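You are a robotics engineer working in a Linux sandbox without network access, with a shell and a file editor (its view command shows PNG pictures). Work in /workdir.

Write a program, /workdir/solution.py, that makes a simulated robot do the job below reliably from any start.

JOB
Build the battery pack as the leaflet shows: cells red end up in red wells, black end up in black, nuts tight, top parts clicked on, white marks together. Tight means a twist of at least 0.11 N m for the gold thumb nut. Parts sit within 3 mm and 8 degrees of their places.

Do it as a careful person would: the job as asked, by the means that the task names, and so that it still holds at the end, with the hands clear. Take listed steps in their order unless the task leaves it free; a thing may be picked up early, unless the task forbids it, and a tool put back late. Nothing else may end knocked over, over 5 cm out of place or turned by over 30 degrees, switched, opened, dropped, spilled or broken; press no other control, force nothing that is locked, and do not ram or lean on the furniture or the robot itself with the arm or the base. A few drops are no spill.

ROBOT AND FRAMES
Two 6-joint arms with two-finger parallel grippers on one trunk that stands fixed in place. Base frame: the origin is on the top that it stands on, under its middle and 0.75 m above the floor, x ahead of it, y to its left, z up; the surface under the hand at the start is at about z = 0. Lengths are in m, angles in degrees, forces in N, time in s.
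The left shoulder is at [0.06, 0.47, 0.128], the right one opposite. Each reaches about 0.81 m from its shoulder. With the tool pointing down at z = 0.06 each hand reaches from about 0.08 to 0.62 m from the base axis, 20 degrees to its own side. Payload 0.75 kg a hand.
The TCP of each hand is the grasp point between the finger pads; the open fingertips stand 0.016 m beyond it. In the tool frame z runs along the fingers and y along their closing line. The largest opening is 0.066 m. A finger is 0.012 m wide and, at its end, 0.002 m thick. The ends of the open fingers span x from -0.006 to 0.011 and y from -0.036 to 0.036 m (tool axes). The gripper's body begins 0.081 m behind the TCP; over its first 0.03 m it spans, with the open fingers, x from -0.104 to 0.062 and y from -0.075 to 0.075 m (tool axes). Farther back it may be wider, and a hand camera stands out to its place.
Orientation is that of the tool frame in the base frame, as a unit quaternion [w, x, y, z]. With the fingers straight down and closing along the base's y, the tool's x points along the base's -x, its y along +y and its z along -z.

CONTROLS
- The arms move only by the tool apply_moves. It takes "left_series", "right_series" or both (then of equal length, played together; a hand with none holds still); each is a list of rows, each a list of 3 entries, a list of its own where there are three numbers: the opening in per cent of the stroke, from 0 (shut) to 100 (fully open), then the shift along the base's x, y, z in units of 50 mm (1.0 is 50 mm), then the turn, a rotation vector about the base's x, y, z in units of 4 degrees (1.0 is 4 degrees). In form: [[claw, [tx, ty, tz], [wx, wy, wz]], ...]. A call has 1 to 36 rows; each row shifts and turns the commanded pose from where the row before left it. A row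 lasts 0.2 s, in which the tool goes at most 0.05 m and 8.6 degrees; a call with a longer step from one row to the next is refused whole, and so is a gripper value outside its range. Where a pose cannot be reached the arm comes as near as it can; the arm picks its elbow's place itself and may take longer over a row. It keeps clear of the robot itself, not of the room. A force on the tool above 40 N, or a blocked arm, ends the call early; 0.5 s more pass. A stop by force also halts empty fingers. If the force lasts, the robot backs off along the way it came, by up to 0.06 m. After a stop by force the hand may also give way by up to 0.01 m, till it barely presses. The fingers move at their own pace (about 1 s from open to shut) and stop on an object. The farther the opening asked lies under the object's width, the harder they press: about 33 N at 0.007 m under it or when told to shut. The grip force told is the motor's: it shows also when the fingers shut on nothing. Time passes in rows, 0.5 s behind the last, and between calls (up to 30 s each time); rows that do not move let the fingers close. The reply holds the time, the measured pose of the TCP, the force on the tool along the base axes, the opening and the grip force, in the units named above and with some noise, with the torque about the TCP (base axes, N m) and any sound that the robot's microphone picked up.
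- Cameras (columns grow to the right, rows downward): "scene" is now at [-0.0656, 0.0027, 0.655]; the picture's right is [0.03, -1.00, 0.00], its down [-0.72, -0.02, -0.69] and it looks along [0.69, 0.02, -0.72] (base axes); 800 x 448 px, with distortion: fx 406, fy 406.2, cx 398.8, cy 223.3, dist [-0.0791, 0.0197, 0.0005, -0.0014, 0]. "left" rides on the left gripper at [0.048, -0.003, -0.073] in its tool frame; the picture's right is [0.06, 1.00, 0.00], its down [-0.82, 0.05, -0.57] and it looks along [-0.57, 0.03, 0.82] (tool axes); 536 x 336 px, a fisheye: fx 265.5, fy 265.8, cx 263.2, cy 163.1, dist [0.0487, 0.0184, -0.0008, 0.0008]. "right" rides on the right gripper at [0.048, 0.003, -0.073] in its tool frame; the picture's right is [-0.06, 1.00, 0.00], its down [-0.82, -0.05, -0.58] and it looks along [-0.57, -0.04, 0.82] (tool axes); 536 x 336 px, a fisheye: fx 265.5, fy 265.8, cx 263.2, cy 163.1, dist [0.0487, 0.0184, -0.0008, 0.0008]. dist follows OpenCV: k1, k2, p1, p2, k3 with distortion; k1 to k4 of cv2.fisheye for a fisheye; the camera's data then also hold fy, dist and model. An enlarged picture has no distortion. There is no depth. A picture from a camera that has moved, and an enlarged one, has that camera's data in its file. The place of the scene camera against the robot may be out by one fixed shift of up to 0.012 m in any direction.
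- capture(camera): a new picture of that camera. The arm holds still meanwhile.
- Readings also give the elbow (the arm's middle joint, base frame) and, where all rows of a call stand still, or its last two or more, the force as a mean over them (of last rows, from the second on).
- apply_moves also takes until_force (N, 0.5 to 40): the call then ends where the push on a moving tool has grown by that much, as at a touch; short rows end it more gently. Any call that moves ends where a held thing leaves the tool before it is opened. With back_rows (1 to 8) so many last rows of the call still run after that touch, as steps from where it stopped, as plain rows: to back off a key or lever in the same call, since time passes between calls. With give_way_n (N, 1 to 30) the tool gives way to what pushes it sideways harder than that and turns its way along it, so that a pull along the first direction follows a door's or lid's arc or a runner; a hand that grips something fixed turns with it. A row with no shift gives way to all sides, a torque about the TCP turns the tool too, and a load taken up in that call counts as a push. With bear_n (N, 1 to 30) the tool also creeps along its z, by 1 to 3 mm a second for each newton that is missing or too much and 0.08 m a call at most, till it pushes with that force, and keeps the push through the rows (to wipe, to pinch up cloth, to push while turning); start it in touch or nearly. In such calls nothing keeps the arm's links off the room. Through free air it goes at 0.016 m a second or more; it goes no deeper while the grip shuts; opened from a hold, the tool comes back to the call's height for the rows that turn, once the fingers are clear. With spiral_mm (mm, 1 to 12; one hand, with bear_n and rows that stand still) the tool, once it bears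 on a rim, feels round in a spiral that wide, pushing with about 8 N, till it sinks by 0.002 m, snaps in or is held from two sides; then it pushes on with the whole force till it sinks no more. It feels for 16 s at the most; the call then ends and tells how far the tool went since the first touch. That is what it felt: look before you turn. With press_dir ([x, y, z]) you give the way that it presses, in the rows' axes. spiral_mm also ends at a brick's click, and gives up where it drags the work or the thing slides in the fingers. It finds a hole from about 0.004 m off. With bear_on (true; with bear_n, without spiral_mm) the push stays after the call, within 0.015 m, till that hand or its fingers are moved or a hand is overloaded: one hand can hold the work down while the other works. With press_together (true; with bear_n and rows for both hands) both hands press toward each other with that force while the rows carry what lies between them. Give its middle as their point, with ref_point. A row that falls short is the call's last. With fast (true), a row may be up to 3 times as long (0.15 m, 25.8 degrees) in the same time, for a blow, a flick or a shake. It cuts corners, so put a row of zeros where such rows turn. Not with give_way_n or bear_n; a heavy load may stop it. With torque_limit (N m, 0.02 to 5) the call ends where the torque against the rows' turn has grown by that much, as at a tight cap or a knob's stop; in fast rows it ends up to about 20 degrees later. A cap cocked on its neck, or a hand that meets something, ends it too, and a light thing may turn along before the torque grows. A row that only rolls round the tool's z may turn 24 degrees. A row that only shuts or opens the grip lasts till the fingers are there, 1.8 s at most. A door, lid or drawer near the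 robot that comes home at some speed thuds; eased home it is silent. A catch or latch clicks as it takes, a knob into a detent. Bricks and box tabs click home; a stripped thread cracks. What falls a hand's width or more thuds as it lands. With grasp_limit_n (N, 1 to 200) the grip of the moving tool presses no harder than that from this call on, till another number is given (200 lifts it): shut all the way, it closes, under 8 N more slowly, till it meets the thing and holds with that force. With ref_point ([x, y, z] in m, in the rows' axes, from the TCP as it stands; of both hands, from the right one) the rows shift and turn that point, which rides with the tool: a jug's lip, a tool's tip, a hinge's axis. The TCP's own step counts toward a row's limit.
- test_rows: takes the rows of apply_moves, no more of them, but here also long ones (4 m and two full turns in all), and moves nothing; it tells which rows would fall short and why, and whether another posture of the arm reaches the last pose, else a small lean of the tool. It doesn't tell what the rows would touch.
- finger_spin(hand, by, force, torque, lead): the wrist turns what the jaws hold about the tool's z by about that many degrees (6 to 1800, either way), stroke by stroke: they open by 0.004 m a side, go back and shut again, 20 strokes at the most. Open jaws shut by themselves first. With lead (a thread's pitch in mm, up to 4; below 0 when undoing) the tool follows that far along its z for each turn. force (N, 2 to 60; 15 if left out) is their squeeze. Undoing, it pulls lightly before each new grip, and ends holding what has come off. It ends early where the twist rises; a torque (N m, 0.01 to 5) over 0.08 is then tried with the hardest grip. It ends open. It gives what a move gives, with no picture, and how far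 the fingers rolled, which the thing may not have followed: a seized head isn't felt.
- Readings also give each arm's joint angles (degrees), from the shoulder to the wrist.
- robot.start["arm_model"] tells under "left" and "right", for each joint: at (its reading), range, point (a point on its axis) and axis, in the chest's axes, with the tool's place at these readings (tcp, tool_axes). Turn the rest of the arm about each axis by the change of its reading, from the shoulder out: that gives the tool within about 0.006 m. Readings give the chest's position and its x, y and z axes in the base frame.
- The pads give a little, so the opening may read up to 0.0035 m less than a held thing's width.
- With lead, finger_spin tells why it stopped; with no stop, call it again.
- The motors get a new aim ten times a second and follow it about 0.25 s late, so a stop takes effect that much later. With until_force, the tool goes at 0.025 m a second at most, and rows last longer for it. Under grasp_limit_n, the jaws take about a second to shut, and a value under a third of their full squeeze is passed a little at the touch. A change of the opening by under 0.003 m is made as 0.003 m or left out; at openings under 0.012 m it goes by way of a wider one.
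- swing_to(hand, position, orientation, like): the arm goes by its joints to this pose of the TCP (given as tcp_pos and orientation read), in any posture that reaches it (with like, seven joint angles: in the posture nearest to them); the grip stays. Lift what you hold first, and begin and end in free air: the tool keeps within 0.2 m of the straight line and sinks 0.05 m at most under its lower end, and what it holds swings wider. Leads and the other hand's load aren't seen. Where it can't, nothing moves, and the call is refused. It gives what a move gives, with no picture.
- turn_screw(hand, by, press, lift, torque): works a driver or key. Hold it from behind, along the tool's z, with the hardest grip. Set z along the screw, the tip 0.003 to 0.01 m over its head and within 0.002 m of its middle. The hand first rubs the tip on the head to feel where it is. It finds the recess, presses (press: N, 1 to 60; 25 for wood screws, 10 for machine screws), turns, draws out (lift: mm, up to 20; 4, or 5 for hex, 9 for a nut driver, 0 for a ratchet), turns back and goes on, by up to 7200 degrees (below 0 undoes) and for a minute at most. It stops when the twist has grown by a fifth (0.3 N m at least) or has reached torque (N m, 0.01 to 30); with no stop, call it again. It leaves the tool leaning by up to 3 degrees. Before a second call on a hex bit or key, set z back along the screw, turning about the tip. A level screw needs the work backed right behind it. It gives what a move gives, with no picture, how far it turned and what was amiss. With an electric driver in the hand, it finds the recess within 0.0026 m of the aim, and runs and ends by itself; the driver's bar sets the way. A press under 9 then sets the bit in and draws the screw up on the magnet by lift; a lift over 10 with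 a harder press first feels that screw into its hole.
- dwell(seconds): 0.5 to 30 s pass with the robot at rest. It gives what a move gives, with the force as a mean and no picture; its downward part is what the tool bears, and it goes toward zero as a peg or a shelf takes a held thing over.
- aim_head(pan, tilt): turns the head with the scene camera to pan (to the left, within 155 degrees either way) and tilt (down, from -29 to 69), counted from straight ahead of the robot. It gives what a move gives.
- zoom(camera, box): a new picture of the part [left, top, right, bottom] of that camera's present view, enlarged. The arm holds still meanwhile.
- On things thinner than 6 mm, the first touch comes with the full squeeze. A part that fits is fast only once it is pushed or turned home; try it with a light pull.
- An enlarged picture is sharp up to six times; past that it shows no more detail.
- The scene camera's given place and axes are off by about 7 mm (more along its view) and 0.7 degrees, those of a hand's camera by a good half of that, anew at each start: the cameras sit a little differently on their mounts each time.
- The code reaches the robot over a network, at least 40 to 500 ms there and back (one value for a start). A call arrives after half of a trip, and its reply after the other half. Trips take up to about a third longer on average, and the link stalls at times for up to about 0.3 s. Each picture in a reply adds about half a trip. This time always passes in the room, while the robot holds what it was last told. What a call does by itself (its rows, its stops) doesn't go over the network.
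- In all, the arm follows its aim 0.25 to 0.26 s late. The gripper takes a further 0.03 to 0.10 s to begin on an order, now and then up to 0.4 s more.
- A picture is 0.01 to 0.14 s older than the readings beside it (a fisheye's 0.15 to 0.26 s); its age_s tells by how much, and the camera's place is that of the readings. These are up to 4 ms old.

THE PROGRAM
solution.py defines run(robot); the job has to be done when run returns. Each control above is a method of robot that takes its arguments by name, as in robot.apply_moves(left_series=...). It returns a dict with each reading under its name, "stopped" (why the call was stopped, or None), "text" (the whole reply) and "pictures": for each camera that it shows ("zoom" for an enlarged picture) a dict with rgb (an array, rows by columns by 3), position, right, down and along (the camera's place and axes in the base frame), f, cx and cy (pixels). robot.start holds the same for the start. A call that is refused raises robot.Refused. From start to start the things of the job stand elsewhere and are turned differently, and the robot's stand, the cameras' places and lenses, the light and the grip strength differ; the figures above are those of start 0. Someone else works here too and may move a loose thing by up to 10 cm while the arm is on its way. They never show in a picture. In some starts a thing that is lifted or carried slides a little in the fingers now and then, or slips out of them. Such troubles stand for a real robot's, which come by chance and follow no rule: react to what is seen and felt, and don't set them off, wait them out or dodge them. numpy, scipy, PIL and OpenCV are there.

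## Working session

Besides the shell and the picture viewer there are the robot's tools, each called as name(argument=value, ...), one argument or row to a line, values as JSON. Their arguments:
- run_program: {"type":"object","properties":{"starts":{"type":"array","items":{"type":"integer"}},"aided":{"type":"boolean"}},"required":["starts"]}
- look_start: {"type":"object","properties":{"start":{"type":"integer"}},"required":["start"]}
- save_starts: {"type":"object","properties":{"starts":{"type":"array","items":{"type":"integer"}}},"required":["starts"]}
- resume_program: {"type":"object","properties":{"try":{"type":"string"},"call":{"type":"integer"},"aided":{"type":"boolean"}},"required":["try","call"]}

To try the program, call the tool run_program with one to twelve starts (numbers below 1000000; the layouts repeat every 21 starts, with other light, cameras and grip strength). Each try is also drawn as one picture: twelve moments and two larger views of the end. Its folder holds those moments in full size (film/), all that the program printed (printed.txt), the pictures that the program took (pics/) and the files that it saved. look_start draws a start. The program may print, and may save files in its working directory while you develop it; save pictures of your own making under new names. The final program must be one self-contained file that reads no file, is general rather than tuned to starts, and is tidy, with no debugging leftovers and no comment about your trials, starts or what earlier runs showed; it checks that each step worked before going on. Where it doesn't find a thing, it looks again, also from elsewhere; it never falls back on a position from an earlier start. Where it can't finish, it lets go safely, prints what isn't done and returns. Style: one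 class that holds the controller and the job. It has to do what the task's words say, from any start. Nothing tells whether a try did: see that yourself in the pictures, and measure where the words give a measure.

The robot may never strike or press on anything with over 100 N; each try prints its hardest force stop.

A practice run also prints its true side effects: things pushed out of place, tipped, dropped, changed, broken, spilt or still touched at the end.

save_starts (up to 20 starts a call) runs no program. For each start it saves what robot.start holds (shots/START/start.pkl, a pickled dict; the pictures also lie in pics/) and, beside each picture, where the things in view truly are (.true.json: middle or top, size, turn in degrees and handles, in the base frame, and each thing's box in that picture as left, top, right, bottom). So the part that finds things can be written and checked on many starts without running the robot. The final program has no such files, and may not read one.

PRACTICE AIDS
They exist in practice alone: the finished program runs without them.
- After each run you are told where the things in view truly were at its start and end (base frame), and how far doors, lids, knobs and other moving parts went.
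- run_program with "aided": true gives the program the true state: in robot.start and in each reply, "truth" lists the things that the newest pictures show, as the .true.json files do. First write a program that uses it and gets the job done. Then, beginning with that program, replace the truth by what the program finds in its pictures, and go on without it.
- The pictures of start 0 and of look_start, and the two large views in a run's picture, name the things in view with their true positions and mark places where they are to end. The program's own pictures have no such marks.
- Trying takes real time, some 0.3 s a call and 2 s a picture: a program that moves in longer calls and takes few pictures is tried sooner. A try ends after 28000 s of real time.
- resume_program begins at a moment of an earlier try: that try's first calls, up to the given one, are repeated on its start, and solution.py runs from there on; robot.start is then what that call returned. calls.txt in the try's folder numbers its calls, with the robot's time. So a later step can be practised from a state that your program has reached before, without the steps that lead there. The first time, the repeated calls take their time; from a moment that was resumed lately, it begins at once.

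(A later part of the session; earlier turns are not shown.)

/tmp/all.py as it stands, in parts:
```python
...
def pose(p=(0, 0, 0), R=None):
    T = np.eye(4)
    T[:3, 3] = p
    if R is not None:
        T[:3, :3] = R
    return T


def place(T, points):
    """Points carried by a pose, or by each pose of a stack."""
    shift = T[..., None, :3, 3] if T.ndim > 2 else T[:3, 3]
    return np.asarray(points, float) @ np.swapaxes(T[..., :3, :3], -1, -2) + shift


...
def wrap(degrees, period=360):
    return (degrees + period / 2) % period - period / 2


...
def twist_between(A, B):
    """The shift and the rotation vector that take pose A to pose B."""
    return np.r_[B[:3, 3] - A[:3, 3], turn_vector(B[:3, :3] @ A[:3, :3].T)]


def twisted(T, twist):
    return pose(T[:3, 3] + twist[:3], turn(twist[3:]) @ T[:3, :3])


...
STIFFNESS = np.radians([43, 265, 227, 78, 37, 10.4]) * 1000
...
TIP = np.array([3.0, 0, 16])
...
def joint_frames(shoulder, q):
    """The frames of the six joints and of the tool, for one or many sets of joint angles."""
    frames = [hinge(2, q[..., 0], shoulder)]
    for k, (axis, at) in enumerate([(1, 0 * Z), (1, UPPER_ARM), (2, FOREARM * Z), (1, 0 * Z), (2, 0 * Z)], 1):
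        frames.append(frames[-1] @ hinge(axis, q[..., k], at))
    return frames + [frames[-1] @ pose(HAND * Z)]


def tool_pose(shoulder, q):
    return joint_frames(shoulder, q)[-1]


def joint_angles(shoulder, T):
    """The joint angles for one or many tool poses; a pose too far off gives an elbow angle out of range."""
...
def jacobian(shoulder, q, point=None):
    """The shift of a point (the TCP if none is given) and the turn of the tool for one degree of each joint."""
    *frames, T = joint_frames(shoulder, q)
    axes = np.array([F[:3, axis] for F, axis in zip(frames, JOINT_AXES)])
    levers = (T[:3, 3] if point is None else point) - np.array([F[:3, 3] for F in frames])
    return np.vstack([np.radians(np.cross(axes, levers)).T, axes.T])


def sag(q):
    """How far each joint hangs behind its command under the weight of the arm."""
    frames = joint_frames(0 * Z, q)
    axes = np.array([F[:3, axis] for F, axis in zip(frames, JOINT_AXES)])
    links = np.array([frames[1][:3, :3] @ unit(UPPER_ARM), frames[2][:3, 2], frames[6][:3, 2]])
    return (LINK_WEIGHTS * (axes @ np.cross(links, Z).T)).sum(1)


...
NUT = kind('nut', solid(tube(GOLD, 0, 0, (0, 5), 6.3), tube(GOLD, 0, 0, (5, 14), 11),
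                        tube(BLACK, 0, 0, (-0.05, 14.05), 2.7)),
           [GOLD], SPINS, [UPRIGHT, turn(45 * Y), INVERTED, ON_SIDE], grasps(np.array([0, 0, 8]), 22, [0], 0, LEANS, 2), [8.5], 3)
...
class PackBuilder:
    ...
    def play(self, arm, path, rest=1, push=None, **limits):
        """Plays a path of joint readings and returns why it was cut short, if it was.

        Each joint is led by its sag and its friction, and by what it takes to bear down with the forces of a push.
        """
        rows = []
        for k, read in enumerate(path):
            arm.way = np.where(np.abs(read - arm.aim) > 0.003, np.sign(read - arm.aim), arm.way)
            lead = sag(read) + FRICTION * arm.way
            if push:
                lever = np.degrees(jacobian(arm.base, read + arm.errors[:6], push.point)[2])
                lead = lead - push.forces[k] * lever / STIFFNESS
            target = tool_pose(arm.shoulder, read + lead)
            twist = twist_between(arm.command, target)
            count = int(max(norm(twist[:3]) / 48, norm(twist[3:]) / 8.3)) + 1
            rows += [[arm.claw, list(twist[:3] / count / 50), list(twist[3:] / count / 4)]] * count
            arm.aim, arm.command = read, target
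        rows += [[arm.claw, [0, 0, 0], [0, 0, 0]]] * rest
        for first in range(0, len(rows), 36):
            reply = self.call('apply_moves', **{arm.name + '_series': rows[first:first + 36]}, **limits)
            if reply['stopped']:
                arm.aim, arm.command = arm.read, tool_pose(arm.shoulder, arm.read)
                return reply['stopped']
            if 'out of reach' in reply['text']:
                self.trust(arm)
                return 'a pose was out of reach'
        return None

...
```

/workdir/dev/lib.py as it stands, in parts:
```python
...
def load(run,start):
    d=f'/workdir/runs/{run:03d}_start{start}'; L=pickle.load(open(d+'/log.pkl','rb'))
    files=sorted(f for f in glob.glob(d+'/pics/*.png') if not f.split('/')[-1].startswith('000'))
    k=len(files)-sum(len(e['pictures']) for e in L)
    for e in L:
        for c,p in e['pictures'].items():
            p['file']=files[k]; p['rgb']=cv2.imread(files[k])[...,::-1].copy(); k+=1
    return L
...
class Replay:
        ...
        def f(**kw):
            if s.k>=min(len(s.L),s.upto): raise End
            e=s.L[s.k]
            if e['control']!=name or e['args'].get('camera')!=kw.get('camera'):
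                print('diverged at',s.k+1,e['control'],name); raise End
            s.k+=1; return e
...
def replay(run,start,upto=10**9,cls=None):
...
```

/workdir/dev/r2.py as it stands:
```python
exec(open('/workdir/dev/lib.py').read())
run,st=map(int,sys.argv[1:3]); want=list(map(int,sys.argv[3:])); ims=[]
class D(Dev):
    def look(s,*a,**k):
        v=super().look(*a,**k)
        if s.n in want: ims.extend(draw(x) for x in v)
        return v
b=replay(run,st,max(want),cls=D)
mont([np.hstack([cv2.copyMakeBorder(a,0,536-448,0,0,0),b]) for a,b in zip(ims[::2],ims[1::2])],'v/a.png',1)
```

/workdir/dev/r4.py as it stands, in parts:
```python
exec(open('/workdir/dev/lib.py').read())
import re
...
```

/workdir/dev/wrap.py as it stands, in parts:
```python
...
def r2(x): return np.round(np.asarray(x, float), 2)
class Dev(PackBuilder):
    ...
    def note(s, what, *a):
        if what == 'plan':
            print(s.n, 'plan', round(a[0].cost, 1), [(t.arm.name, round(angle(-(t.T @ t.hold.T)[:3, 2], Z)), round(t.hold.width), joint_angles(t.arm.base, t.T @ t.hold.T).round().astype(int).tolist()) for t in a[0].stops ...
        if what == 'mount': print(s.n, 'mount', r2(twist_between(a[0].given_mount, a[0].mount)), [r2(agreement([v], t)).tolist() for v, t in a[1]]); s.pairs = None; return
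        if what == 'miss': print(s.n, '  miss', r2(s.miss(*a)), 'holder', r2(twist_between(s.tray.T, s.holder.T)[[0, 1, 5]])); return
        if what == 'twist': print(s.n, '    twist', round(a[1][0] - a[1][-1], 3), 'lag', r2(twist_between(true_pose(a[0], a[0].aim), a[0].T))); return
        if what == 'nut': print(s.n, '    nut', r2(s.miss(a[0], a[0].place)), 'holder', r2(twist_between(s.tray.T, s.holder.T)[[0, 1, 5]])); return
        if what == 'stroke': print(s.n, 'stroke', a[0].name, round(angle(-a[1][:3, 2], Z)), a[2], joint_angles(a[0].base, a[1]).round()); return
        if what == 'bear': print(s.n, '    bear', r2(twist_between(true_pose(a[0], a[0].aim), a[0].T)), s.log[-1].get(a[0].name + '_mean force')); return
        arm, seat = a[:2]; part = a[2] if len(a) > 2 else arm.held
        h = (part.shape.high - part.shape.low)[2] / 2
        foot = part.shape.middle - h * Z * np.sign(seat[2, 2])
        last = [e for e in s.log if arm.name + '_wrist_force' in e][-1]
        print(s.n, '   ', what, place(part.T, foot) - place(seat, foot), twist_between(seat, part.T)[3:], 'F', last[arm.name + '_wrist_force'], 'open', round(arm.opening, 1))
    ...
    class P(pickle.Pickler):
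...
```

```bash
cd /workdir && cut -c1-190 runs/022_start9/dev.txt | head -150
```

```text
617 ===== 11 a thumb nut cpu 0
620  tiles H [  0.76 199.  ] cel*:0.33/1 cel*:0.50/10 cel*:0.83/10 cel*:0.00/0 spa*:0.33/195 lin*:0.22/34 lin*:0.12/32 mod:0.83/164 cel*:0.50/12 cel*:0.00/0 nut:0.60/33 cov*:0.80/222 lin*:0.
620 plan 6.4 [('left', 15, 22, [4, 36, 78, -16, 61, 71]), ('left', 15, 22, [-42, 33, 62, 3, 70, -13])]
624   look l [ 0.7  -0.26 -0.27  0.06  0.07 -0.08] ('nut', (0.39), [1.04, 0.71, -0.99, -0.2, -1.44, 0.0]) H [0. 0.]
627   look l [ 0.06 -0.13 -0.08 -0.02 -0.03 -0.02] ('nut', (0.46), [-0.01, -0.11, 0.06, -0.52, -0.18, 0.0]) H [0. 0.]
634   look l [-0.54  0.17  0.26  0.09 -0.2   0.19] ('nut', (0.61), [-0.1, 0.11, -0.09, -0.33, -0.26, 0.1]) H [  0.6 205. ]
634     looked [ 0.08  0.12 41.59] [ 0.45 -0.82  0.15] F [-14.9, 13.5, -6.3] open 20.4
640   look l [ 0.24 -0.11 -0.08  0.02  0.02  0.02] ('nut', (0.88), [0.02, 0.02, -0.06, -0.05, -0.04, 0.01]) H [  0.71 254.  ]
640     looked [-0.31  0.51 12.6 ] [0.17 0.16 0.02] F [-7.2, 6.1, -1.4] open 20.4
644     feel [-0.24  0.46  7.  ] [ 0.15  0.33 -1.71] F [1.5, -2.6, 5.4] open 20.4
645     feel [-0.21  0.5   4.75] [ 0.21  0.5  -0.87] F [-1.9, 0.7, 4.2] open 20.4
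647   look l [-0.17  0.01  0.16  0.02 -0.02  0.04] ('nut', (0.76), [-0.14, -0.04, -0.07, 0.48, -0.85, -0.12]) H [  0.75 262.  ]
647     looked [-0.05  0.04  4.69] [-0.65  0.05 -0.92] F [-1.9, 0.7, 4.2] open 20.4
652   look l [-0.03 -0.01  0.2   0.04  0.06 -0.09] ('nut', (0.47), [0.33, 0.23, -0.26, -0.05, -0.61, 0.07]) H [  0.75 189.  ]
652   miss [0.1  4.24 0.35] holder [-4.13 -0.19  0.93]
652 stroke left 15 157.5 [-46.  46.  39.  15.  94. -83.]
656   look l [-0.45 -0.27 -0.31  0.21 -0.12  0.17] ('nut', (0.62), [0.08, -0.27, 0.28, 0.0, 0.0, -0.03]) ('cover', (0.7), [-0.46, 0.2, -0.1, -0.01, -0.05, 0.06]) H [  0.73 140.  ]
656     nut [0.02 4.53 0.  ] holder [-4.11 -0.46  0.9 ]
659   look l [ 0.12  0.14  0.2   0.06 -0.    0.04] ('nut', (0.65), [-0.01, -0.03, 0.04, 0.0, -0.0, 0.01]) ('cover', (0.71), [-0.15, 0.01, 0.12, 0.02, -0.01, 0.05]) H [  0.71 165.  ]
659     nut [0.01 4.57 0.  ] holder [-4.11 -0.48  0.92]
670   look l [-0.37 -0.11  0.02  0.22 -0.1   0.2 ] ('nut', (0.69), [-1.42, 0.29, -0.3, 0.0, -0.0, 0.46]) ('cover', (0.69), [-0.64, 0.45, -0.07, 0.02, -0.06, 0.42]) H [  0.67 207.  ]
670     nut [0.01 4.27 0.  ] holder [-4.9  -0.17  1.37]
681   look l [-0.79  0.05 -0.13  0.23 -0.07  0.14] ('nut', (0.67), [-0.02, 0.45, -0.4, 0.0, -0.0, 0.11]) ('cover', (0.73), [0.04, 0.49, 0.0, 0.0, 0.01, 0.13]) H [  0.69 219.  ]
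681     nut [0.01 3.87 0.  ] holder [-4.77  0.28  1.49]
692   look l [-0.51 -0.03 -0.18  0.23 -0.04  0.21] ('nut', (0.66), [-0.54, 0.4, -0.34, 0.0, -0.0, 0.22]) ('cover', (0.72), [-0.3, 0.42, 0.03, 0.03, 0.0, 0.2]) H [  0.72 218.  ]
692     nut [0.01 3.52 0.  ] holder [-5.02  0.7   1.71]
703   look l [-0.54  0.05 -0.14  0.26 -0.01  0.12] ('nut', (0.64), [-1.02, 1.08, -0.33, 0.0, -0.0, 0.4]) ('cover', (0.72), [-0.49, 0.94, 0.01, -0.02, 0.01, 0.39]) H [  0.71 209.  ]
703     nut [0.   3.19 0.  ] holder [-5.49  1.79  2.11]
714   look l [-0.4   0.19 -0.07  0.17 -0.06  0.05] ('nut', (0.63), [0.13, 0.22, -0.38, 0.0, -0.0, 0.38]) ('cover', (0.75), [0.67, 0.18, 0.01, -0.04, 0.0, 0.35]) H [  0.72 217.  ]
714     nut [0.01 2.81 0.  ] holder [-4.84  2.03  2.49]
725   look l [-0.35  0.05 -0.15  0.09 -0.08  0.03] ('nut', (0.65), [-0.13, 0.13, -0.33, 0.0, -0.0, 0.18]) ('cover', (0.72), [0.11, 0.15, -0.01, -0.02, 0.02, 0.14]) H [  0.73 227.  ]
725     nut [0.01 2.48 0.  ] holder [-4.72  2.17  2.67]
736   look l [-0.49  0.08 -0.18  0.04 -0.09 -0.01] ('nut', (0.62), [-0.56, 0.07, -0.36, 0.0, 0.0, 0.24]) ('cover', (0.7), [-0.36, -0.06, -0.0, -0.01, -0.02, 0.23]) H [  0.73 215.  ]
736     nut [0.01 2.13 0.  ] holder [-4.96  2.27  2.92]
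747   look l [-0.23 -0.09 -0.04  0.05 -0.09  0.06] ('nut', (0.62), [-1.86, 0.6, -0.45, 0.0, -0.0, 0.79]) ('cover', (0.73), [-0.88, 0.81, -0.04, -0.01, -0.04, 0.79]) H [  0.74 224.  ]
747     nut [0.   1.67 0.  ] holder [-5.75  2.93  3.7 ]
758   look l [-0.14  0.15 -0.4   0.05 -0.07  0.07] ('nut', (0.6), [-3.79, 1.72, -0.47, 0.0, -0.0, 1.53]) ('cover', (0.71), [-1.82, 1.9, -0.12, -0.02, -0.01, 1.52]) H [  0.75 224.  ]
758     nut [0.   1.21 0.  ] holder [-7.47  4.8   5.23]
769   look l [-0.06  0.25 -0.18  0.01 -0.13  0.05] ('nut', (0.67), [-0.43, 1.91, -0.24, 0.0, -0.0, 1.07]) ('cover', (0.7), [0.84, 2.22, 0.0, 0.01, 0.0, 1.06]) H [  0.74 237.  ]
769     nut [0.01 0.96 0.  ] holder [-6.45  6.86  6.31]
Trying again, as the fingers missed the nut.
776 stroke left 0 165.0 [-41.  45.  39.  -0.  96. -47.]
779   look l [-0.55 -0.22  0.4  -0.07 -0.09 -0.04] ('nut', (0.52), [5.57, 0.39, 0.15, 0.0, 0.0, -1.57]) ('cover', (0.7), [3.19, 0.63, -0.09, 0.08, 0.03, -1.64]) H [  0.73 244.  ]
779     nut [0.02 1.11 0.  ] holder [-3.02  7.07  4.74]
782   look l [ 0.31 -0.07  0.19 -0.02  0.02  0.07] ('nut', (0.47), [0.18, -0.04, -0.15, 0.0, 0.0, -0.08]) ('cover', (0.71), [-0.07, 0.02, 0.04, -0.03, -0.02, -0.14]) H [  0.74 224.  ]
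782     nut [0.01 0.96 0.  ] holder [-2.95  7.03  4.66]
793   look l [-0.01 -0.35  0.32 -0.06 -0.06 -0.04] ('nut', (0.44), [0.2, -0.0, -0.41, 0.0, 0.0, -0.03]) ('cover', (0.71), [0.17, 0.03, -0.05, -0.02, -0.02, -0.04]) H [  0.75 260.  ]
793     nut [0.01 0.55 0.  ] holder [-2.78  7.03  4.63]
802   look l [-0.15 -0.23  0.45 -0.1  -0.02 -0.07] ('nut', (0.42), [0.16, 1.48, -0.3, 0.0, -0.0, -0.15]) ('cover', (0.69), [-0.07, 1.47, 0.01, -0.01, -0.02, -0.17]) H [  0.76 262.  ]
802     nut [0.01 0.25 0.  ] holder [-2.83  8.5   4.48]
808 STOPPED stopped in row 24 (left hand): the torque grew by the amount asked; the commanded pose is now the measured one
813   look l [-0.29 -0.41  0.46 -0.06 -0.01  0.1 ] ('nut', (0.46), [4.24, 3.24, -0.16, -0.0, 0.0, -1.86]) ('cover', (0.68), [1.73, 3.03, 0.06, -0.02, 0.05, -1.95]) H [  0.67 240.  ]
813     nut [0.01 0.09 0.  ] holder [-1.11 11.6   2.63]
819     twist 0.0 lag [-0.73  0.86  0.33 -0.33 -0.33  0.76]
820     twist 0.06 lag [-0.78  0.87  0.1  -0.17 -0.19  1.06]
821     twist 0.076 lag [-1.    1.    0.08 -0.12 -0.07  1.37]
822     twist 0.13 lag [-1.07  0.9   0.04  0.07  0.26  1.42]
823     twist 0.234 lag [-0.89  1.08 -0.07 -0.11  0.06  1.64]
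824     twist 0.259 lag [-0.76  1.16 -0.1  -0.05  0.06  1.8 ]
827 ===== 12 a thumb nut cpu 35
830  tiles H [  0.36 210.  ] cel*:0.00/0 cel*:0.00/9 cel*:0.42/10 cel*:0.00/0 spa*:0.25/196 lin*:0.11/34 lin*:0.22/34 mod:0.84/164 cel*:0.13/13 cel*:0.00/0 nut:0.60/33 cov*:0.35/285 lin*:0.1
830 plan 7.2 [('right', 30, 22, [7, 35, 83, -7, 33, 12]), ('right', 30, 22, [41, 36, 61, 13, 56, -26])]
834   look r [-1.39 -0.34 -2.56  0.05 -0.03 -0.01] ('nut', (0.02), [-0.68, -0.75, -0.77, 0.11, -0.02, 0.0]) H [0. 0.]
Trying again, as the nut is no longer where it was.
838  tiles H [  0.34 210.  ] cel*:0.00/0 cel*:0.00/9 cel*:0.42/10 cel*:0.00/0 spa*:0.24/196 lin*:0.11/34 lin*:0.11/34 mod:0.85/164 cel*:0.07/13 cel*:0.00/0 cov*:0.26/285 lin*:0.17/27 fus:0.8
839 plan 6.8 [('right', 30, 22, [-3, 23, 105, 34, 30, -59]), ('right', 30, 22, [41, 36, 61, 13, 56, -26])]
842   look r [-1.18  0.17 -0.88 -0.15 -0.02  0.06] ('nut', (0.13), [0.08, 0.04, -0.01, 0.21, -0.23, -0.0]) H [0. 0.]
Trying again, as the nut is no longer where it was.
846  tiles H [  0.34 210.  ] cel*:0.00/0 cel*:0.00/9 cel*:0.42/10 cel*:0.00/0 spa*:0.25/196 lin*:0.11/34 lin*:0.14/34 mod:0.85/164 cel*:0.07/13 cel*:0.00/0 cov*:0.27/285 lin*:0.21/27 fus:0.8
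847 plan 6.8 [('right', 31, 22, [-3, 23, 106, 34, 30, -59]), ('right', 30, 22, [41, 36, 61, 13, 56, -26])]
850   look r [-0.71  0.22 -0.76 -0.12 -0.04  0.04] ('nut', (0.21), [0.14, -0.04, -0.03, 0.0, -0.12, 0.01]) H [0. 0.]
Trying again, as the nut is no longer where it was.
854  tiles H [  0.34 210.  ] cel*:0.00/0 cel*:0.09/9 cel*:0.42/10 cel*:0.00/0 spa*:0.26/196 lin*:0.11/34 lin*:0.14/34 mod:0.84/164 cel*:0.00/13 cel*:0.00/0 cov*:0.26/285 lin*:0.17/27 fus:0.8
855 plan 6.8 [('right', 31, 22, [-3, 23, 106, 34, 30, -59]), ('right', 30, 22, [41, 36, 61, 13, 56, -26])]
858   look r [-0.69  0.21 -0.42 -0.15  0.01  0.08] ('nut', (0.15), [0.22, -0.2, -0.06, -0.32, -0.48, -0.01]) H [0. 0.]
Trying again, as the nut is no longer where it was.
862  tiles H [  0.34 210.  ] cel*:0.00/0 cel*:0.00/9 cel*:0.42/10 cel*:0.00/0 spa*:0.23/196 lin*:0.11/34 lin*:0.14/34 mod:0.86/164 cel*:0.07/13 cel*:0.00/0 cov*:0.26/285 lin*:0.21/27 fus:0.8
863 plan 6.8 [('right', 31, 22, [-3, 22, 106, 33, 29, -58]), ('right', 30, 22, [41, 36, 61, 13, 56, -26])]
866   look r [-0.48 -0.16 -0.12 -0.11 -0.14  0.01] ('nut', (0.24), [0.02, -0.03, -0.03, 0.15, -0.06, 0.0]) H [0. 0.]
Trying again, as the nut is no longer where it was.
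870  tiles H [  0.34 210.  ] cel*:0.00/0 cel*:0.00/9 cel*:0.42/10 cel*:0.00/0 spa*:0.24/196 lin*:0.11/34 lin*:0.14/34 mod:0.85/164 cel*:0.00/13 cel*:0.00/0 cov*:0.26/285 lin*:0.17/27 fus:0.8
871 plan 6.8 [('right', 30, 22, [-3, 23, 106, 34, 30, -59]), ('right', 30, 22, [41, 36, 61, 13, 56, -26])]
874   look r [-0.36  0.09 -0.34 -0.16 -0.01  0.07] ('nut', (0.15), [0.14, -0.03, -0.04, 0.13, -0.27, 0.01]) H [0. 0.]
Trying again, as the nut is no longer where it was.
878  tiles H [  0.33 210.  ] cel*:0.00/0 cel*:0.00/9 cel*:0.42/10 cel*:0.00/0 spa*:0.24/196 lin*:0.11/34 lin*:0.17/34 mod:0.84/164 cel*:0.00/13 cel*:0.00/0 cov*:0.26/285 lin*:0.21/27 fus:0.8
879 plan 6.8 [('right', 31, 22, [-3, 23, 106, 34, 30, -59]), ('right', 30, 22, [41, 36, 61, 13, 56, -26])]
882   look r [-0.5   0.02 -0.29 -0.16  0.01  0.1 ] ('nut', (0.17), [0.15, -0.0, -0.04, 0.17, -0.22, 0.0]) H [0. 0.]
Trying again, as the nut is no longer where it was.
886  tiles H [  0.33 210.  ] cel*:0.00/0 cel*:0.00/9 cel*:0.42/10 cel*:0.00/0 spa*:0.25/196 lin*:0.11/34 lin*:0.11/34 mod:0.84/164 cel*:0.07/13 cel*:0.00/0 cov*:0.27/285 lin*:0.17/27 fus:0.8
887 plan 6.8 [('right', 30, 22, [-3, 22, 106, 33, 29, -57]), ('right', 30, 22, [41, 36, 61, 13, 56, -26])]
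890   look r [-0.26 -0.2  -0.18 -0.13  0.01  0.06] ('nut', (0.18), [0.26, -0.1, -0.02, 0.06, -0.59, 0.0]) H [0. 0.]
Trying again, as the nut is no longer where it was.
Traceback (most recent call last):
  File "solution.py", line 1850, in run
    try: b.build()
         ~~~~~~~^^
  File "solution.py", line 1843, in build
    if not s.done(target): s.fill(target)
                           ~~~~~~^^^^^^^^
  File "solution.py", line 1839, in fill
    super().fill(target)
    ~~~~~~~~~~~~^^^^^^^^
  File "solution.py", line 1763, in fill
    raise RuntimeError(f'{target.name} is not done')
RuntimeError: a thumb nut is not done

calls 891 cpu 44
```

```bash
cd /workdir && python3 dev/r2.py 22 9 769 842 866
```

```text
(1608, 1336, 3)
```

View /workdir/v/a.png

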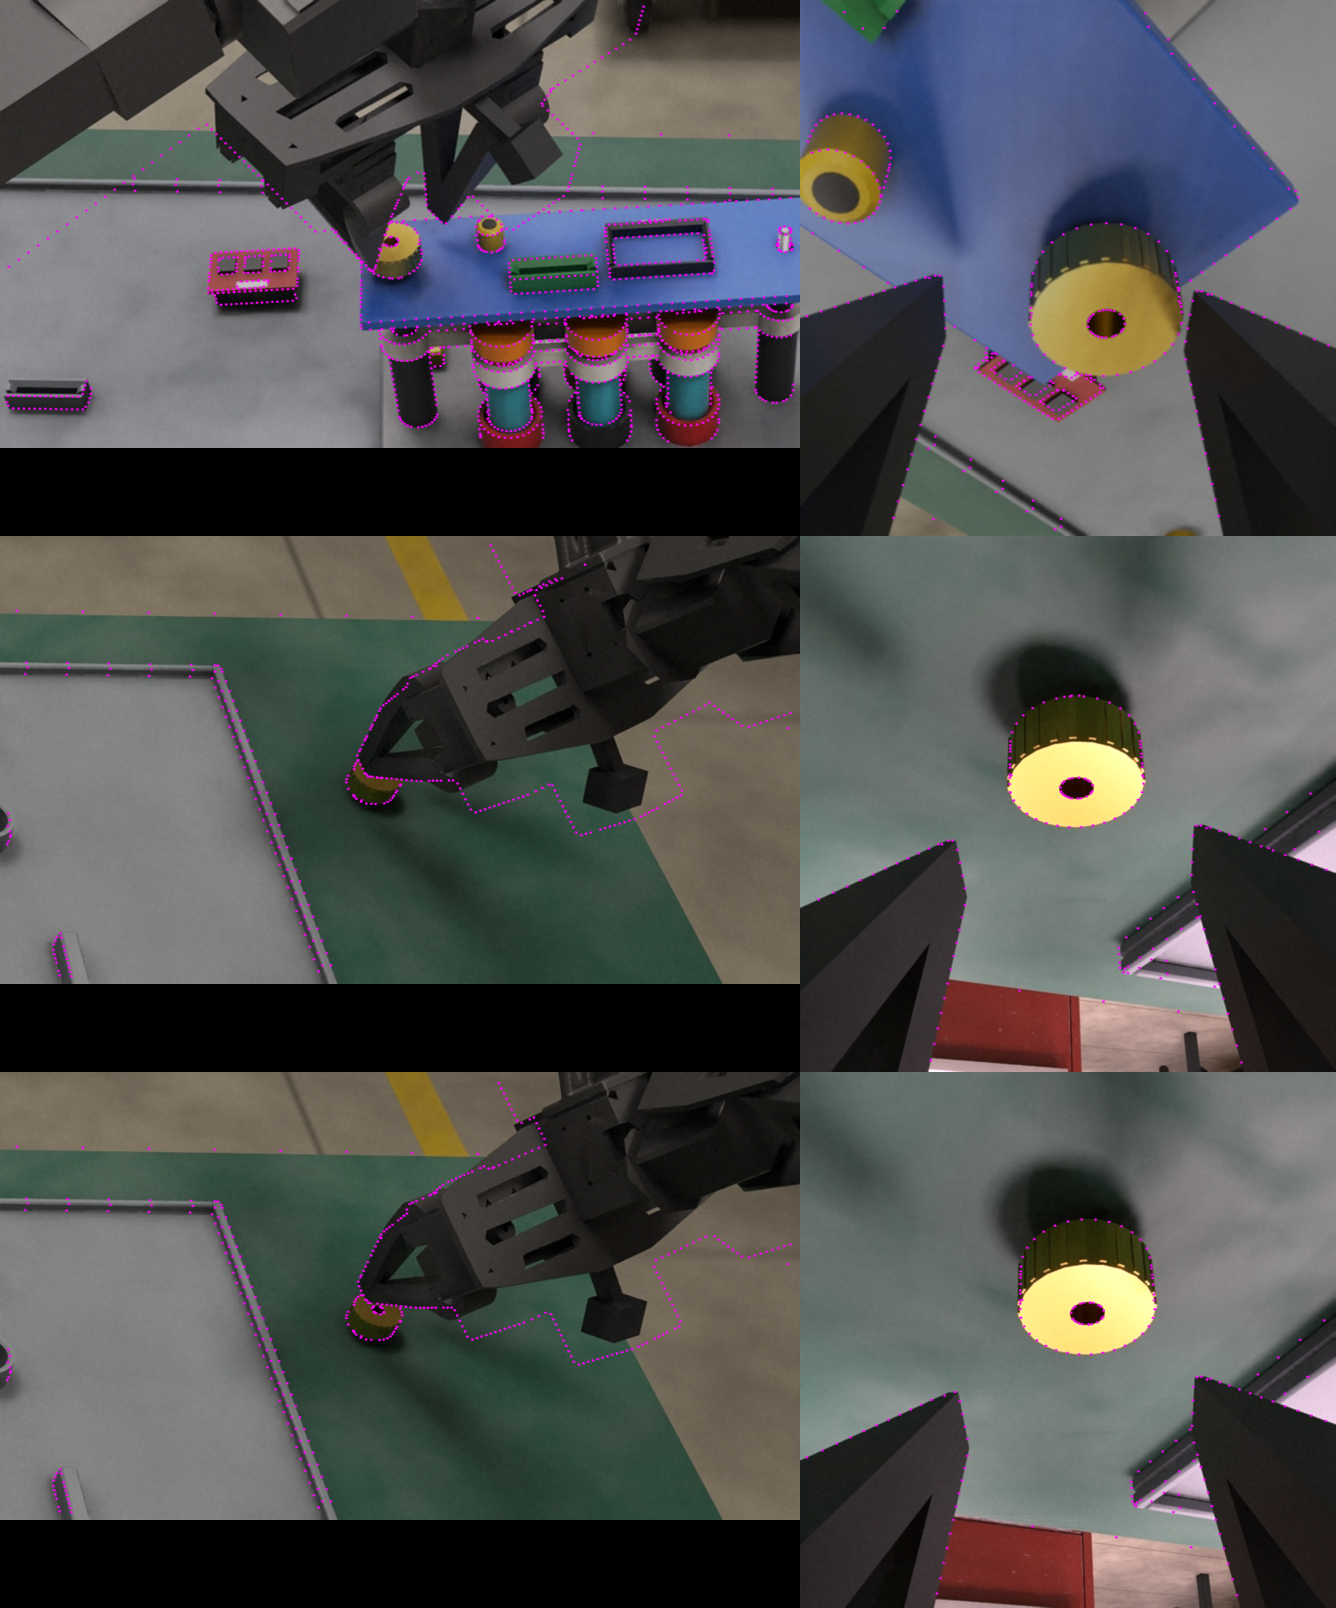

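```bash
cd /workdir && cat > dev/r5.py <<'E'
exec(open('/workdir/dev/lib.py').read())
import builtins; P=builtins.print
run,st,a,b_=map(int,sys.argv[1:5]); name=sys.argv[5]
class D(Dev):
    def call(s,c,**kw):
        r=super().call(c,**kw)
        if a<=s.n<=b_ and c=='apply_moves':
            arm=[x for x in s.arms if x.name==name][0]
            nut=[p for p in s.parts if p.place][-1] if 0 else [p for p in s.parts if p.place and p.kind is NUT][0]
            seat=s.seat(nut.place)
            who=[f.name for f in traceback.extract_stack()[-6:-1]]
            P(s.n,'/'.join(w for w in who if w not in('call','play','drive','fasten','fill','tighten','build')),'tip-seat',r2(place(arm.T,TIP)-seat[:3,3]),'lag q',r2(arm.read-arm.aim),'way',arm.way.astype(int),'F',r[name+'_wrist_force'],round(arm.opening,1))
        return r
b=replay(run,st,b_,cls=D)
E
python3 dev/r5.py 22 9 737 775 left
```

```text
737 settle/nudge tip-seat [ 2.49 -0.12 11.27] lag q [ 0.07  0.27 -0.6   0.01  0.44 -0.06] way [ 1  1 -1 -1  1 -1] F [-16.8, 18.0, -5.6] 35.7
738 settle/nudge tip-seat [ 2.37 -1.28 11.33] lag q [ 0.01  0.31 -0.68 -0.09  0.36  0.15] way [ 1  1 -1 -1  1 -1] F [-16.4, 18.1, -5.8] 35.7
739 settle/nudge tip-seat [ 2.6  -1.03 10.8 ] lag q [-0.02  0.06 -0.06  0.05  0.05 -0.02] way [ 1  1 -1  1  1 -1] F [-16.9, 17.2, -5.5] 35.7
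740 settle/nudge tip-seat [ 2.97 -1.36  8.91] lag q [ 0.02 -0.15  0.66 -0.1  -0.6  -0.01] way [ 1  1 -1  1  1 -1] F [9.4, -10.4, 4.7] 35.7
741 close_on/set_jaws tip-seat [ 3.86 -0.09  7.08] lag q [ 0.12  0.14  0.11  0.09 -0.04 -0.06] way [ 1  1 -1  1  1 -1] F [-4.8, 5.3, -0.1] 20.7
742 swing tip-seat [-2.84  0.03  6.87] lag q [-0.08 -0.21  0.77  0.21 -0.76  0.03] way [ 1  1 -1 -1  1  1] F [-4.5, 3.2, -0.3] 20.6
743  tip-seat [-2.74  0.13  6.77] lag q [-0.07 -0.23  0.82  0.22 -0.81 -0.21] way [ 1  1 -1 -1  1  1] F [-3.3, 4.1, -0.1] 20.6
744 let_go/set_jaws tip-seat [-3.09  0.33  7.77] lag q [-0.05 -0.16  0.51  0.15 -0.41 -0.08] way [ 1  1 -1 -1  1  1] F [-12.8, 9.6, -4.0] 35.6
745 swing tip-seat [ 1.22 -1.9  12.35] lag q [-0.18 -0.75  1.06  0.02 -0.47 -0.55] way [ 1  1 -1  1  1 -1] F [-17.9, 17.4, -5.7] 35.6
748 settle/nudge tip-seat [ 2.74 -1.39 11.69] lag q [ 0.04 -0.14  0.02 -0.17 -0.08  0.38] way [ 1  1 -1  1  1 -1] F [-14.8, 14.7, -3.6] 35.6
749 settle/nudge tip-seat [ 2.58 -0.78 10.27] lag q [ 0.05  0.63 -1.15 -0.05  0.86  0.11] way [ 1  1 -1  1  1 -1] F [-12.9, 14.0, -3.6] 35.6
750 settle/nudge tip-seat [ 4.1  -2.06  8.87] lag q [-0.03 -0.07  0.48  0.09 -0.69 -0.34] way [ 1  1 -1  1 -1 -1] F [7.9, -8.4, 4.1] 35.6
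751 settle/nudge tip-seat [ 3.34 -1.08  8.55] lag q [ 0.   -0.    0.4   0.04 -0.38 -0.08] way [ 1  1 -1  1  1  1] F [8.5, -9.0, 3.3] 35.6
752 close_on/set_jaws tip-seat [2.02 0.75 8.62] lag q [ 0.03  0.   -0.01  0.04  0.58  0.24] way [ 1  1 -1  1  1  1] F [-6.7, 6.1, -0.6] 20.5
753 swing tip-seat [-3.55  0.89  8.39] lag q [-0.   -1.25  2.28  0.17 -1.97 -0.04] way [ 1  1 -1 -1  1  1] F [-10.4, 7.5, 0.0] 20.5
754  tip-seat [-4.24  1.47  7.94] lag q [ 0.   -0.72  1.37  0.2  -0.85  0.14] way [ 1  1 -1 -1  1  1] F [-15.9, 11.8, -0.6] 20.5
755 let_go/set_jaws tip-seat [-3.35  1.07  7.93] lag q [-0.03 -0.75  1.44  0.33 -1.18  0.14] way [ 1  1 -1 -1  1  1] F [0.0, 0.8, 0.7] 36.4
756 swing tip-seat [ 1.29  0.43 12.57] lag q [-0.05 -0.73  0.92  0.02  0.04  0.1 ] way [ 1  1 -1  1  1 -1] F [-6.9, 7.3, -1.0] 36.4
759 settle/nudge tip-seat [ 3.89 -1.79 10.93] lag q [ 0.09  0.39 -0.88 -0.22  0.51  0.46] way [ 1  1 -1 -1  1 -1] F [-17.2, 18.2, -5.1] 36.4
760 settle/nudge tip-seat [ 4.06 -1.9  10.81] lag q [-0.05 -0.08  0.14  0.14 -0.13 -0.32] way [ 1  1 -1 -1  1 -1] F [-5.5, 6.0, -1.3] 36.4
761 settle/nudge tip-seat [ 4.   -1.76  9.93] lag q [ 0.05  0.36 -0.57 -0.1   0.39 -0.01] way [ 1  1 -1 -1  1  1] F [-16.2, 19.1, -4.1] 36.4
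762 settle/nudge tip-seat [ 4.3  -2.25  8.83] lag q [-0.01  0.22 -0.1  -0.   -0.01 -0.02] way [ 1  1 -1 -1  1  1] F [8.3, -9.4, 4.8] 36.4
763 close_on/set_jaws tip-seat [ 5.81 -0.58  8.23] lag q [ 0.21 -0.48  1.03  0.03 -0.74  0.01] way [ 1  1 -1 -1  1  1] F [14.7, -17.2, 9.0] 20.5
764 swing tip-seat [-1.83  1.57  9.55] lag q [ 0.15 -0.31  0.46  0.32 -0.85  0.05] way [ 1  1 -1 -1  1  1] F [-5.4, 4.5, 0.0] 20.4
765  tip-seat [-2.4   1.98  9.34] lag q [ 0.17 -0.24  0.36  0.28 -0.56  0.14] way [ 1  1 -1 -1  1  1] F [-10.3, 7.5, -0.6] 20.4
766 let_go/set_jaws tip-seat [-2.57  2.11 11.5 ] lag q [ 0.3  -0.2  -0.06 -0.05 -0.04  0.22] way [ 1  1 -1 -1  1  1] F [-15.6, 11.7, -3.8] 36.4
767 swing tip-seat [ 4.38 -0.91 12.76] lag q [ 0.06 -0.74  0.95  0.09 -0.43  0.05] way [ 1  1 -1 -1  1 -1] F [-14.5, 15.6, -4.8] 36.4
770 settle/nudge tip-seat [ 4.42 -3.02  9.69] lag q [ 0.06  0.84 -1.52 -0.27  0.81  0.2 ] way [ 1  1 -1 -1  1 -1] F [-12.8, 12.8, -4.2] 36.4
771 settle/nudge tip-seat [ 5.28 -1.94  8.23] lag q [ 0.01 -0.15  0.77  0.09 -0.52 -0.31] way [ 1  1 -1  1  1 -1] F [9.8, -10.4, 5.3] 36.4
772 settle/nudge tip-seat [ 5.38 -1.94  8.13] lag q [ 0.01  0.03  0.42  0.14 -0.44 -0.19] way [ 1  1 -1 -1  1  1] F [2.0, -2.4, -0.2] 36.4
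773 settle/nudge tip-seat [ 3.82 -1.75 14.17] lag q [-0.05  0.31 -1.3   0.11  1.12  0.34] way [ 1  1 -1 -1  1  1] F [-13.4, 16.1, -5.9] 36.4
774 close_on/set_jaws tip-seat [ 3.41 -4.2  16.32] lag q [-0.18 -0.21 -0.05 -0.1  -0.3   0.05] way [ 1  1 -1 -1  1  1] F [0.4, -2.4, 4.4] 0.0
775 close_on/set_jaws tip-seat [ 4.11 -2.92 14.74] lag q [ 0.04 -0.27  0.35 -0.31 -0.51  0.18] way [ 1  1 -1 -1  1  1] F [-1.4, 1.2, 0.6] 36.0
```

```bash
cd /workdir && cat > dev/w1.py <<'E'
exec(open('/workdir/dev/lib.py').read())
import builtins; P=builtins.print
def reading(r,n): return pose(1000*np.array(r[n+'_tcp_pos']),Rotation.from_quat(np.roll(r[n+'_orientation'],-1)).as_matrix())
def strain(sh,q,F,M):
    fr=joint_frames(sh,q); w=fr[4][:3,3]
    J=jacobian(sh,q,w)
    tq=np.degrees(J[:3]).T@F
    tq[3:]=(J[3:].T@M*1000)[3:]
    return -tq/STIFFNESS
def series(run,st,n):
    L=pickle.load(open(f'runs/{run:03d}_start{st}/log.pkl','rb')); S=pickle.load(open(f'runs/{run:03d}_start{st}/start.pkl','rb'))
    sh=np.array([60,470*(1 if n=='left' else -1),128]); C=None; out=[]
    for k,e in enumerate(L):
        if e['control']!='apply_moves' or n+'_series' not in e['args']: continue
        if C is None: C=e['pre'][n]['command']
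        for row in e['args'][n+'_series']: C=twisted(C,np.r_[np.array(row[1])*50,np.array(row[2])*4])
        q=joint_angles(sh,reading(e,n))
        if e['stopped']: C=reading(e,n)
        F=np.array(e.get(n+'_mean force',e[n+'_wrist_force'])); M=np.array(e[n+'_moment'])
        s=strain(sh,q,F,M)
        Cs=tool_pose(sh,q+sag(q)+s)
        out.append(Record(k=k+1,q=q,acc=wrap(joint_angles(sh,C)-q-sag(q)),s=s,d=twist_between(Cs,C),who=e['who'],pre=e['pre'][n],e=e))
    return out
if __name__=='__main__':
    o=series(int(sys.argv[1]),int(sys.argv[2]),sys.argv[3])
    for x in o[int(sys.argv[4]):int(sys.argv[5]):int(sys.argv[6])]: P(x.k,x.who[-2][:8],x.q.round(),'acc',x.acc,'strain',x.s,'d',x.d)
E
python3 dev/w1.py 14 9 left 0 400 6 | cut -c1-200
```

```text
1 prepare [29. -9. 94.  0. 95. -1.] acc [ 35.47  57.36 -81.88  -0.86  22.81   4.94] strain [ 0.17 -0.43  0.28 -0.11  0.04  0.39] d [-14.49 380.96   6.94   0.81  -1.51  30.49]
57 travel [-46.  18.  97. -25.  38.  48.] acc [ 62.52 -22.88  31.31 -15.04  25.69  36.27] strain [-0.56  0.39  0.3  -0.12 -0.48 -0.67] d [-11.53 386.07   2.96  -5.57  15.24  25.03]
67 travel [-42.  35.  64. -11.  49.  25.] acc [ 48.1  -27.66  42.7  -28.08   6.18  32.38] strain [ 0.22  0.38 -0.38  0.08  0.26  0.25] d [-13.66 380.61   2.86 -10.54  13.38  25.06]
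77 nudge [-41.  37.  67. -15.  46.  31.] acc [ 47.84 -26.01  42.09 -26.29   8.19  32.53] strain [-0.07  0.34  0.16 -0.1  -0.48 -0.49] d [-14.41 383.62   2.27  -9.03  14.32  24.51]
85 bear [-42.  38.  69. -14.  43.  29.] acc [ 47.64 -25.92  43.47 -28.73   6.36  35.77] strain [ 0.41  0.74  0.25 -0.04 -0.07 -0.08] d [-18.33 378.33   4.1   -9.64  13.2   24.87]
193 nudge [-32.  24.  71. -49.  54. -92.] acc [ 50.01 -13.22  18.22  -4.13  38.09   5.32] strain [-0.09  0.42 -0.35  0.14  0.29  0.59] d [-12.82 380.99   4.    -2.53  25.19  17.27]
204 travel [-35.  33.  67. -24.  56.  53.] acc [ 48.05 -18.86  30.3  -12.76  15.45  21.45] strain [-0.2   0.28  0.    0.09 -0.22  0.48] d [-13.68 382.74   1.91  -6.02  16.11  25.24]
214 nudge [-35.  35.  70. -26.  52.  54.] acc [ 47.96 -18.36  30.48 -11.97  15.59  21.78] strain [-0.68  0.38  0.07  0.08 -0.01  0.37] d [-10.31 387.24   2.48  -5.59  16.24  26.06]
222 glide [-35.  35.  67. -25.  55.  52.] acc [ 48.32 -20.57  29.65 -12.82  16.19  20.88] strain [ 0.04 -0.79 -0.45  0.06  0.48  0.15] d [-12.98 383.35   9.57  -6.35  15.23  25.5 ]
255 nudge [-19.  37.  55. -50. 101. 100.] acc [43.11  1.78 -2.81 14.53 31.58  2.58] strain [ 0.74  0.14  0.07 -0.14  0.52  0.14] d [-15.36 377.72   4.22  12.03  20.67  18.91]
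263 nudge [-21.  36.  59. -49.  98. 101.] acc [44.13 -2.67  2.69 15.09 29.62  4.89] strain [-0.63 -0.39 -0.02  0.01 -0.49  0.05] d [-12.65 386.08   9.9   11.32  20.01  20.05]
274 nudge [ -42.   43.   55.  -20.   54. -137.] acc [ 44.44 -30.69  47.2  -17.32   8.74  23.36] strain [-0.23 -0.69  0.25  0.1  -0.47  0.4 ] d [-13.43 383.57   7.54  -4.56  17.85  24.59]
282 nudge [ -42.   43.   58.  -20.   51. -139.] acc [ 44.75 -30.2   46.48 -19.17   9.75  25.  ] strain [-0.61 -0.59  0.3  -0.05 -0.47 -0.17] d [-11.08 385.53   8.32  -5.11  17.63  24.16]
295 travel [26. -7. 90.  3. 97. -2.] acc [ 36.51  54.76 -78.52  -0.03  20.56   7.32] strain [ 0.45 -0.39  0.28  0.03  0.42 -0.04] d [-13.09 381.2    8.86   2.09  -2.42  29.68]
323 nudge [-21.  36.  59. -50.  97. -77.] acc [43.06 -3.36  2.33 18.23 29.81  5.11] strain [-0.52 -0.64  0.29 -0.13 -0.46  0.17] d [-12.81 386.03  10.64  14.45  19.29  18.66]
334 glide [-40.  33.  72. -25.  49.  51.] acc [ 49.46 -23.23  37.2  -15.24  15.01  25.52] strain [ 0.01  0.46  0.42 -0.09 -0.52 -0.37] d [-13.41 382.64   4.18  -5.55  16.23  24.5 ]
342 nudge [-40.  34.  72. -26.  48.  53.] acc [ 49.42 -23.05  36.45 -14.08  15.99  24.64] strain [-0.14  0.16  0.21 -0.09  0.5  -0.41] d [ -9.6  384.13   4.7   -5.18  15.95  25.03]
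350 set_jaws [-41.  35.  73. -26.  46.  53.] acc [ 49.14 -23.08  37.73 -14.97  14.25  26.45] strain [-0.24  0.3   0.34  0.07 -0.47  0.33] d [-12.06 384.17   3.74  -5.34  16.37  25.44]
418 nudge [-20.  34.  87. -38.  75. -63.] acc [46.33  1.26 -3.62 21.71 22.05  4.5 ] strain [ 0.23  0.29 -0.1  -0.13  0.46 -0.19] d [-13.05 381.19   5.83  11.93  15.22  22.93]
426 nudge [-20.  35.  87. -38.  74. -62.] acc [46.17  1.3  -3.41 22.76 21.59  4.06] strain [-0.03  0.29  0.1   0.06  0.08  0.04] d [-13.54 384.22   5.36  12.42  15.58  22.82]
434 nudge [ -37.   44.   55.  -39.   62. -110.] acc [ 44.37 -25.21  39.06  -2.61  19.53  13.61] strain [ 0.06 -0.77  0.25 -0.13 -0.49 -0.36] d [-12.4  383.64   8.26   2.06  20.76  20.8 ]
444 set_jaws [ -37.   44.   57.  -40.   60. -108.] acc [ 43.75 -23.74  39.11  -1.53  18.47  13.28] strain [ 0.11  0.18 -0.33  0.06  0.49  0.07] d [-11.85 380.14   3.92   2.57  20.86  21.95]
459 nudge [-17.  12. 123. -50.  36. -83.] acc [ 59.55  11.59 -20.55  20.89  36.91   3.99] strain [ 0.06  0.22  0.16  0.08 -0.46  0.51] d [-14.43 380.72   5.84  -3.77  17.4   24.8 ]
467 glide [ -37.   40.   56.  -29.   66. -114.] acc [ 44.58 -22.14  36.89  -3.2   13.38  15.74] strain [-0.32  0.32  0.31 -0.08 -0.48 -0.16] d [-10.89 385.23   0.86   1.88  18.09  24.42]
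475 nudge [ -36.   41.   56.  -30.   66. -113.] acc [ 44.34 -22.13  36.33  -1.93  13.71  14.48] strain [ 0.64  0.39  0.34 -0.09 -0.57 -0.26] d [-17.3  378.74   5.8    2.38  17.98  23.71]
483 glide [ -37.   40.   55.  -29.   68. -116.] acc [ 44.74 -24.73  36.05  -3.66  14.69  15.15] strain [-0.38 -0.91 -0.47  0.07  0.49  0.13] d [ -9.34 384.     7.99   1.6   17.42  25.13]
498 nudge [  7.  30.  90. -28.  69. -61.] acc [ 37.26  40.   -77.69   9.99  48.51 -10.37] strain [ 0.04 -0.32  0.33 -0.14 -0.49 -0.14] d [-14.29 382.3    9.43   2.42  14.07  26.2 ]
506 glide [ -36.   35.   64.  -22.   64. -115.] acc [ 46.45 -18.95  30.51  -5.14  12.08  17.6 ] strain [ 0.59  0.51  0.43 -0.1  -0.53 -0.34] d [-16.5  379.56   4.23  -0.3   15.18  25.24]
514 nudge [ -35.   36.   65.  -24.   63. -114.] acc [ 46.23 -18.43  30.24  -3.6   12.38  16.94] strain [-0.14  0.7  -0.1   0.08  0.51  0.09] d [-10.6  384.85   2.02   0.51  15.18  26.78]
520 nudge [ -35.   36.   65.  -25.   63. -113.] acc [ 46.06 -17.85  29.41  -2.47  13.21  16.41] strain [-0.7   0.86  0.59  0.04 -0.48  0.08] d [ -7.72 388.54   6.33   1.13  15.41  26.48]
526 nudge [ -35.   36.   65.  -26.   62. -113.] acc [ 45.96 -17.68  29.45  -2.27  13.69  16.19] strain [-0.61  0.78  0.82  0.11 -0.45  0.48] d [ -9.11 387.08   5.31   1.16  15.99  26.56]
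534 nudge [ -36.   35.   65.  -22.   63. -116.] acc [ 46.86 -21.3   30.05  -6.32  13.64  18.45] strain [ 0.14 -0.72 -0.47  0.07  0.49  0.32] d [-14.3  379.7    8.02  -1.16  14.87  25.86]
542 nudge [ -36.   34.   68.  -23.   60. -115.] acc [ 47.25 -20.15  29.75  -5.87  13.62  18.87] strain [-0.06 -0.16  0.19  0.09  0.39  0.45] d [-11.05 383.29   8.16  -0.85  14.53  26.39]
548 nudge [ -37.   34.   68.  -22.   59. -115.] acc [ 47.47 -20.08  29.63  -6.86  13.97  19.45] strain [ 0.15 -0.31  0.26  0.17  0.26  0.66] d [-13.86 381.6    6.2   -1.36  15.21  26.2 ]
554 nudge [ -37.   34.   69.  -22.   58. -115.] acc [ 47.67 -20.35  29.95  -6.78  13.75  19.59] strain [ 0.4  -0.26  0.49  0.07 -0.13  0.27] d [-16.36 381.13   7.89  -1.25  14.72  25.61]
564 nudge [ -36.   35.   65.  -22.   63. -117.] acc [ 46.46 -19.63  30.73  -5.09  12.11  17.76] strain [ 0.06  0.32  0.11 -0.11 -0.45 -0.41] d [-13.61 382.46   4.45  -0.    15.15  25.66]
572 bear [ -37.   34.   68.  -22.   60. -117.] acc [ 47.1  -20.2   30.22  -6.27  12.75  19.13] strain [-0.17 -0.09 -0.24  0.1  -0.15  0.47] d [-12.56 382.59   5.12  -0.94  15.18  26.46]
585 nudge [-26.  20. 106.  39.  72.  51.] acc [ 57.65  -1.47  -0.95   5.35 -33.48  15.08] strain [ 0.46 -0.45  0.21 -0.01 -0.5   0.02] d [-14.34 380.36   9.74  -4.93 -18.39  22.96]
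593 nudge [-27.  24. 106.  40.  70.  49.] acc [ 57.05  -1.38   0.74  13.26 -33.52   8.22] strain [-0.41  0.16 -0.01  0.11  0.51  0.16] d [-12.63 385.12   5.5   -4.13 -19.37  23.01]
601 nudge [ -36.   37.   62.  -35.   62. -112.] acc [ 45.9  -19.82  31.7   -1.39  20.05  13.25] strain [ 0.51  0.42  0.22 -0.11 -0.27 -0.32] d [-15.79 380.86   4.89   1.9   19.79  22.37]
611 glide [ -36.   39.   64.  -37.   60. -110.] acc [ 45.3  -19.59  32.65  -0.44  18.98  13.49] strain [-0.09  0.74  0.5  -0.21 -0.6  -0.26] d [-13.6  382.57   5.89   2.26  19.41  22.41]
```

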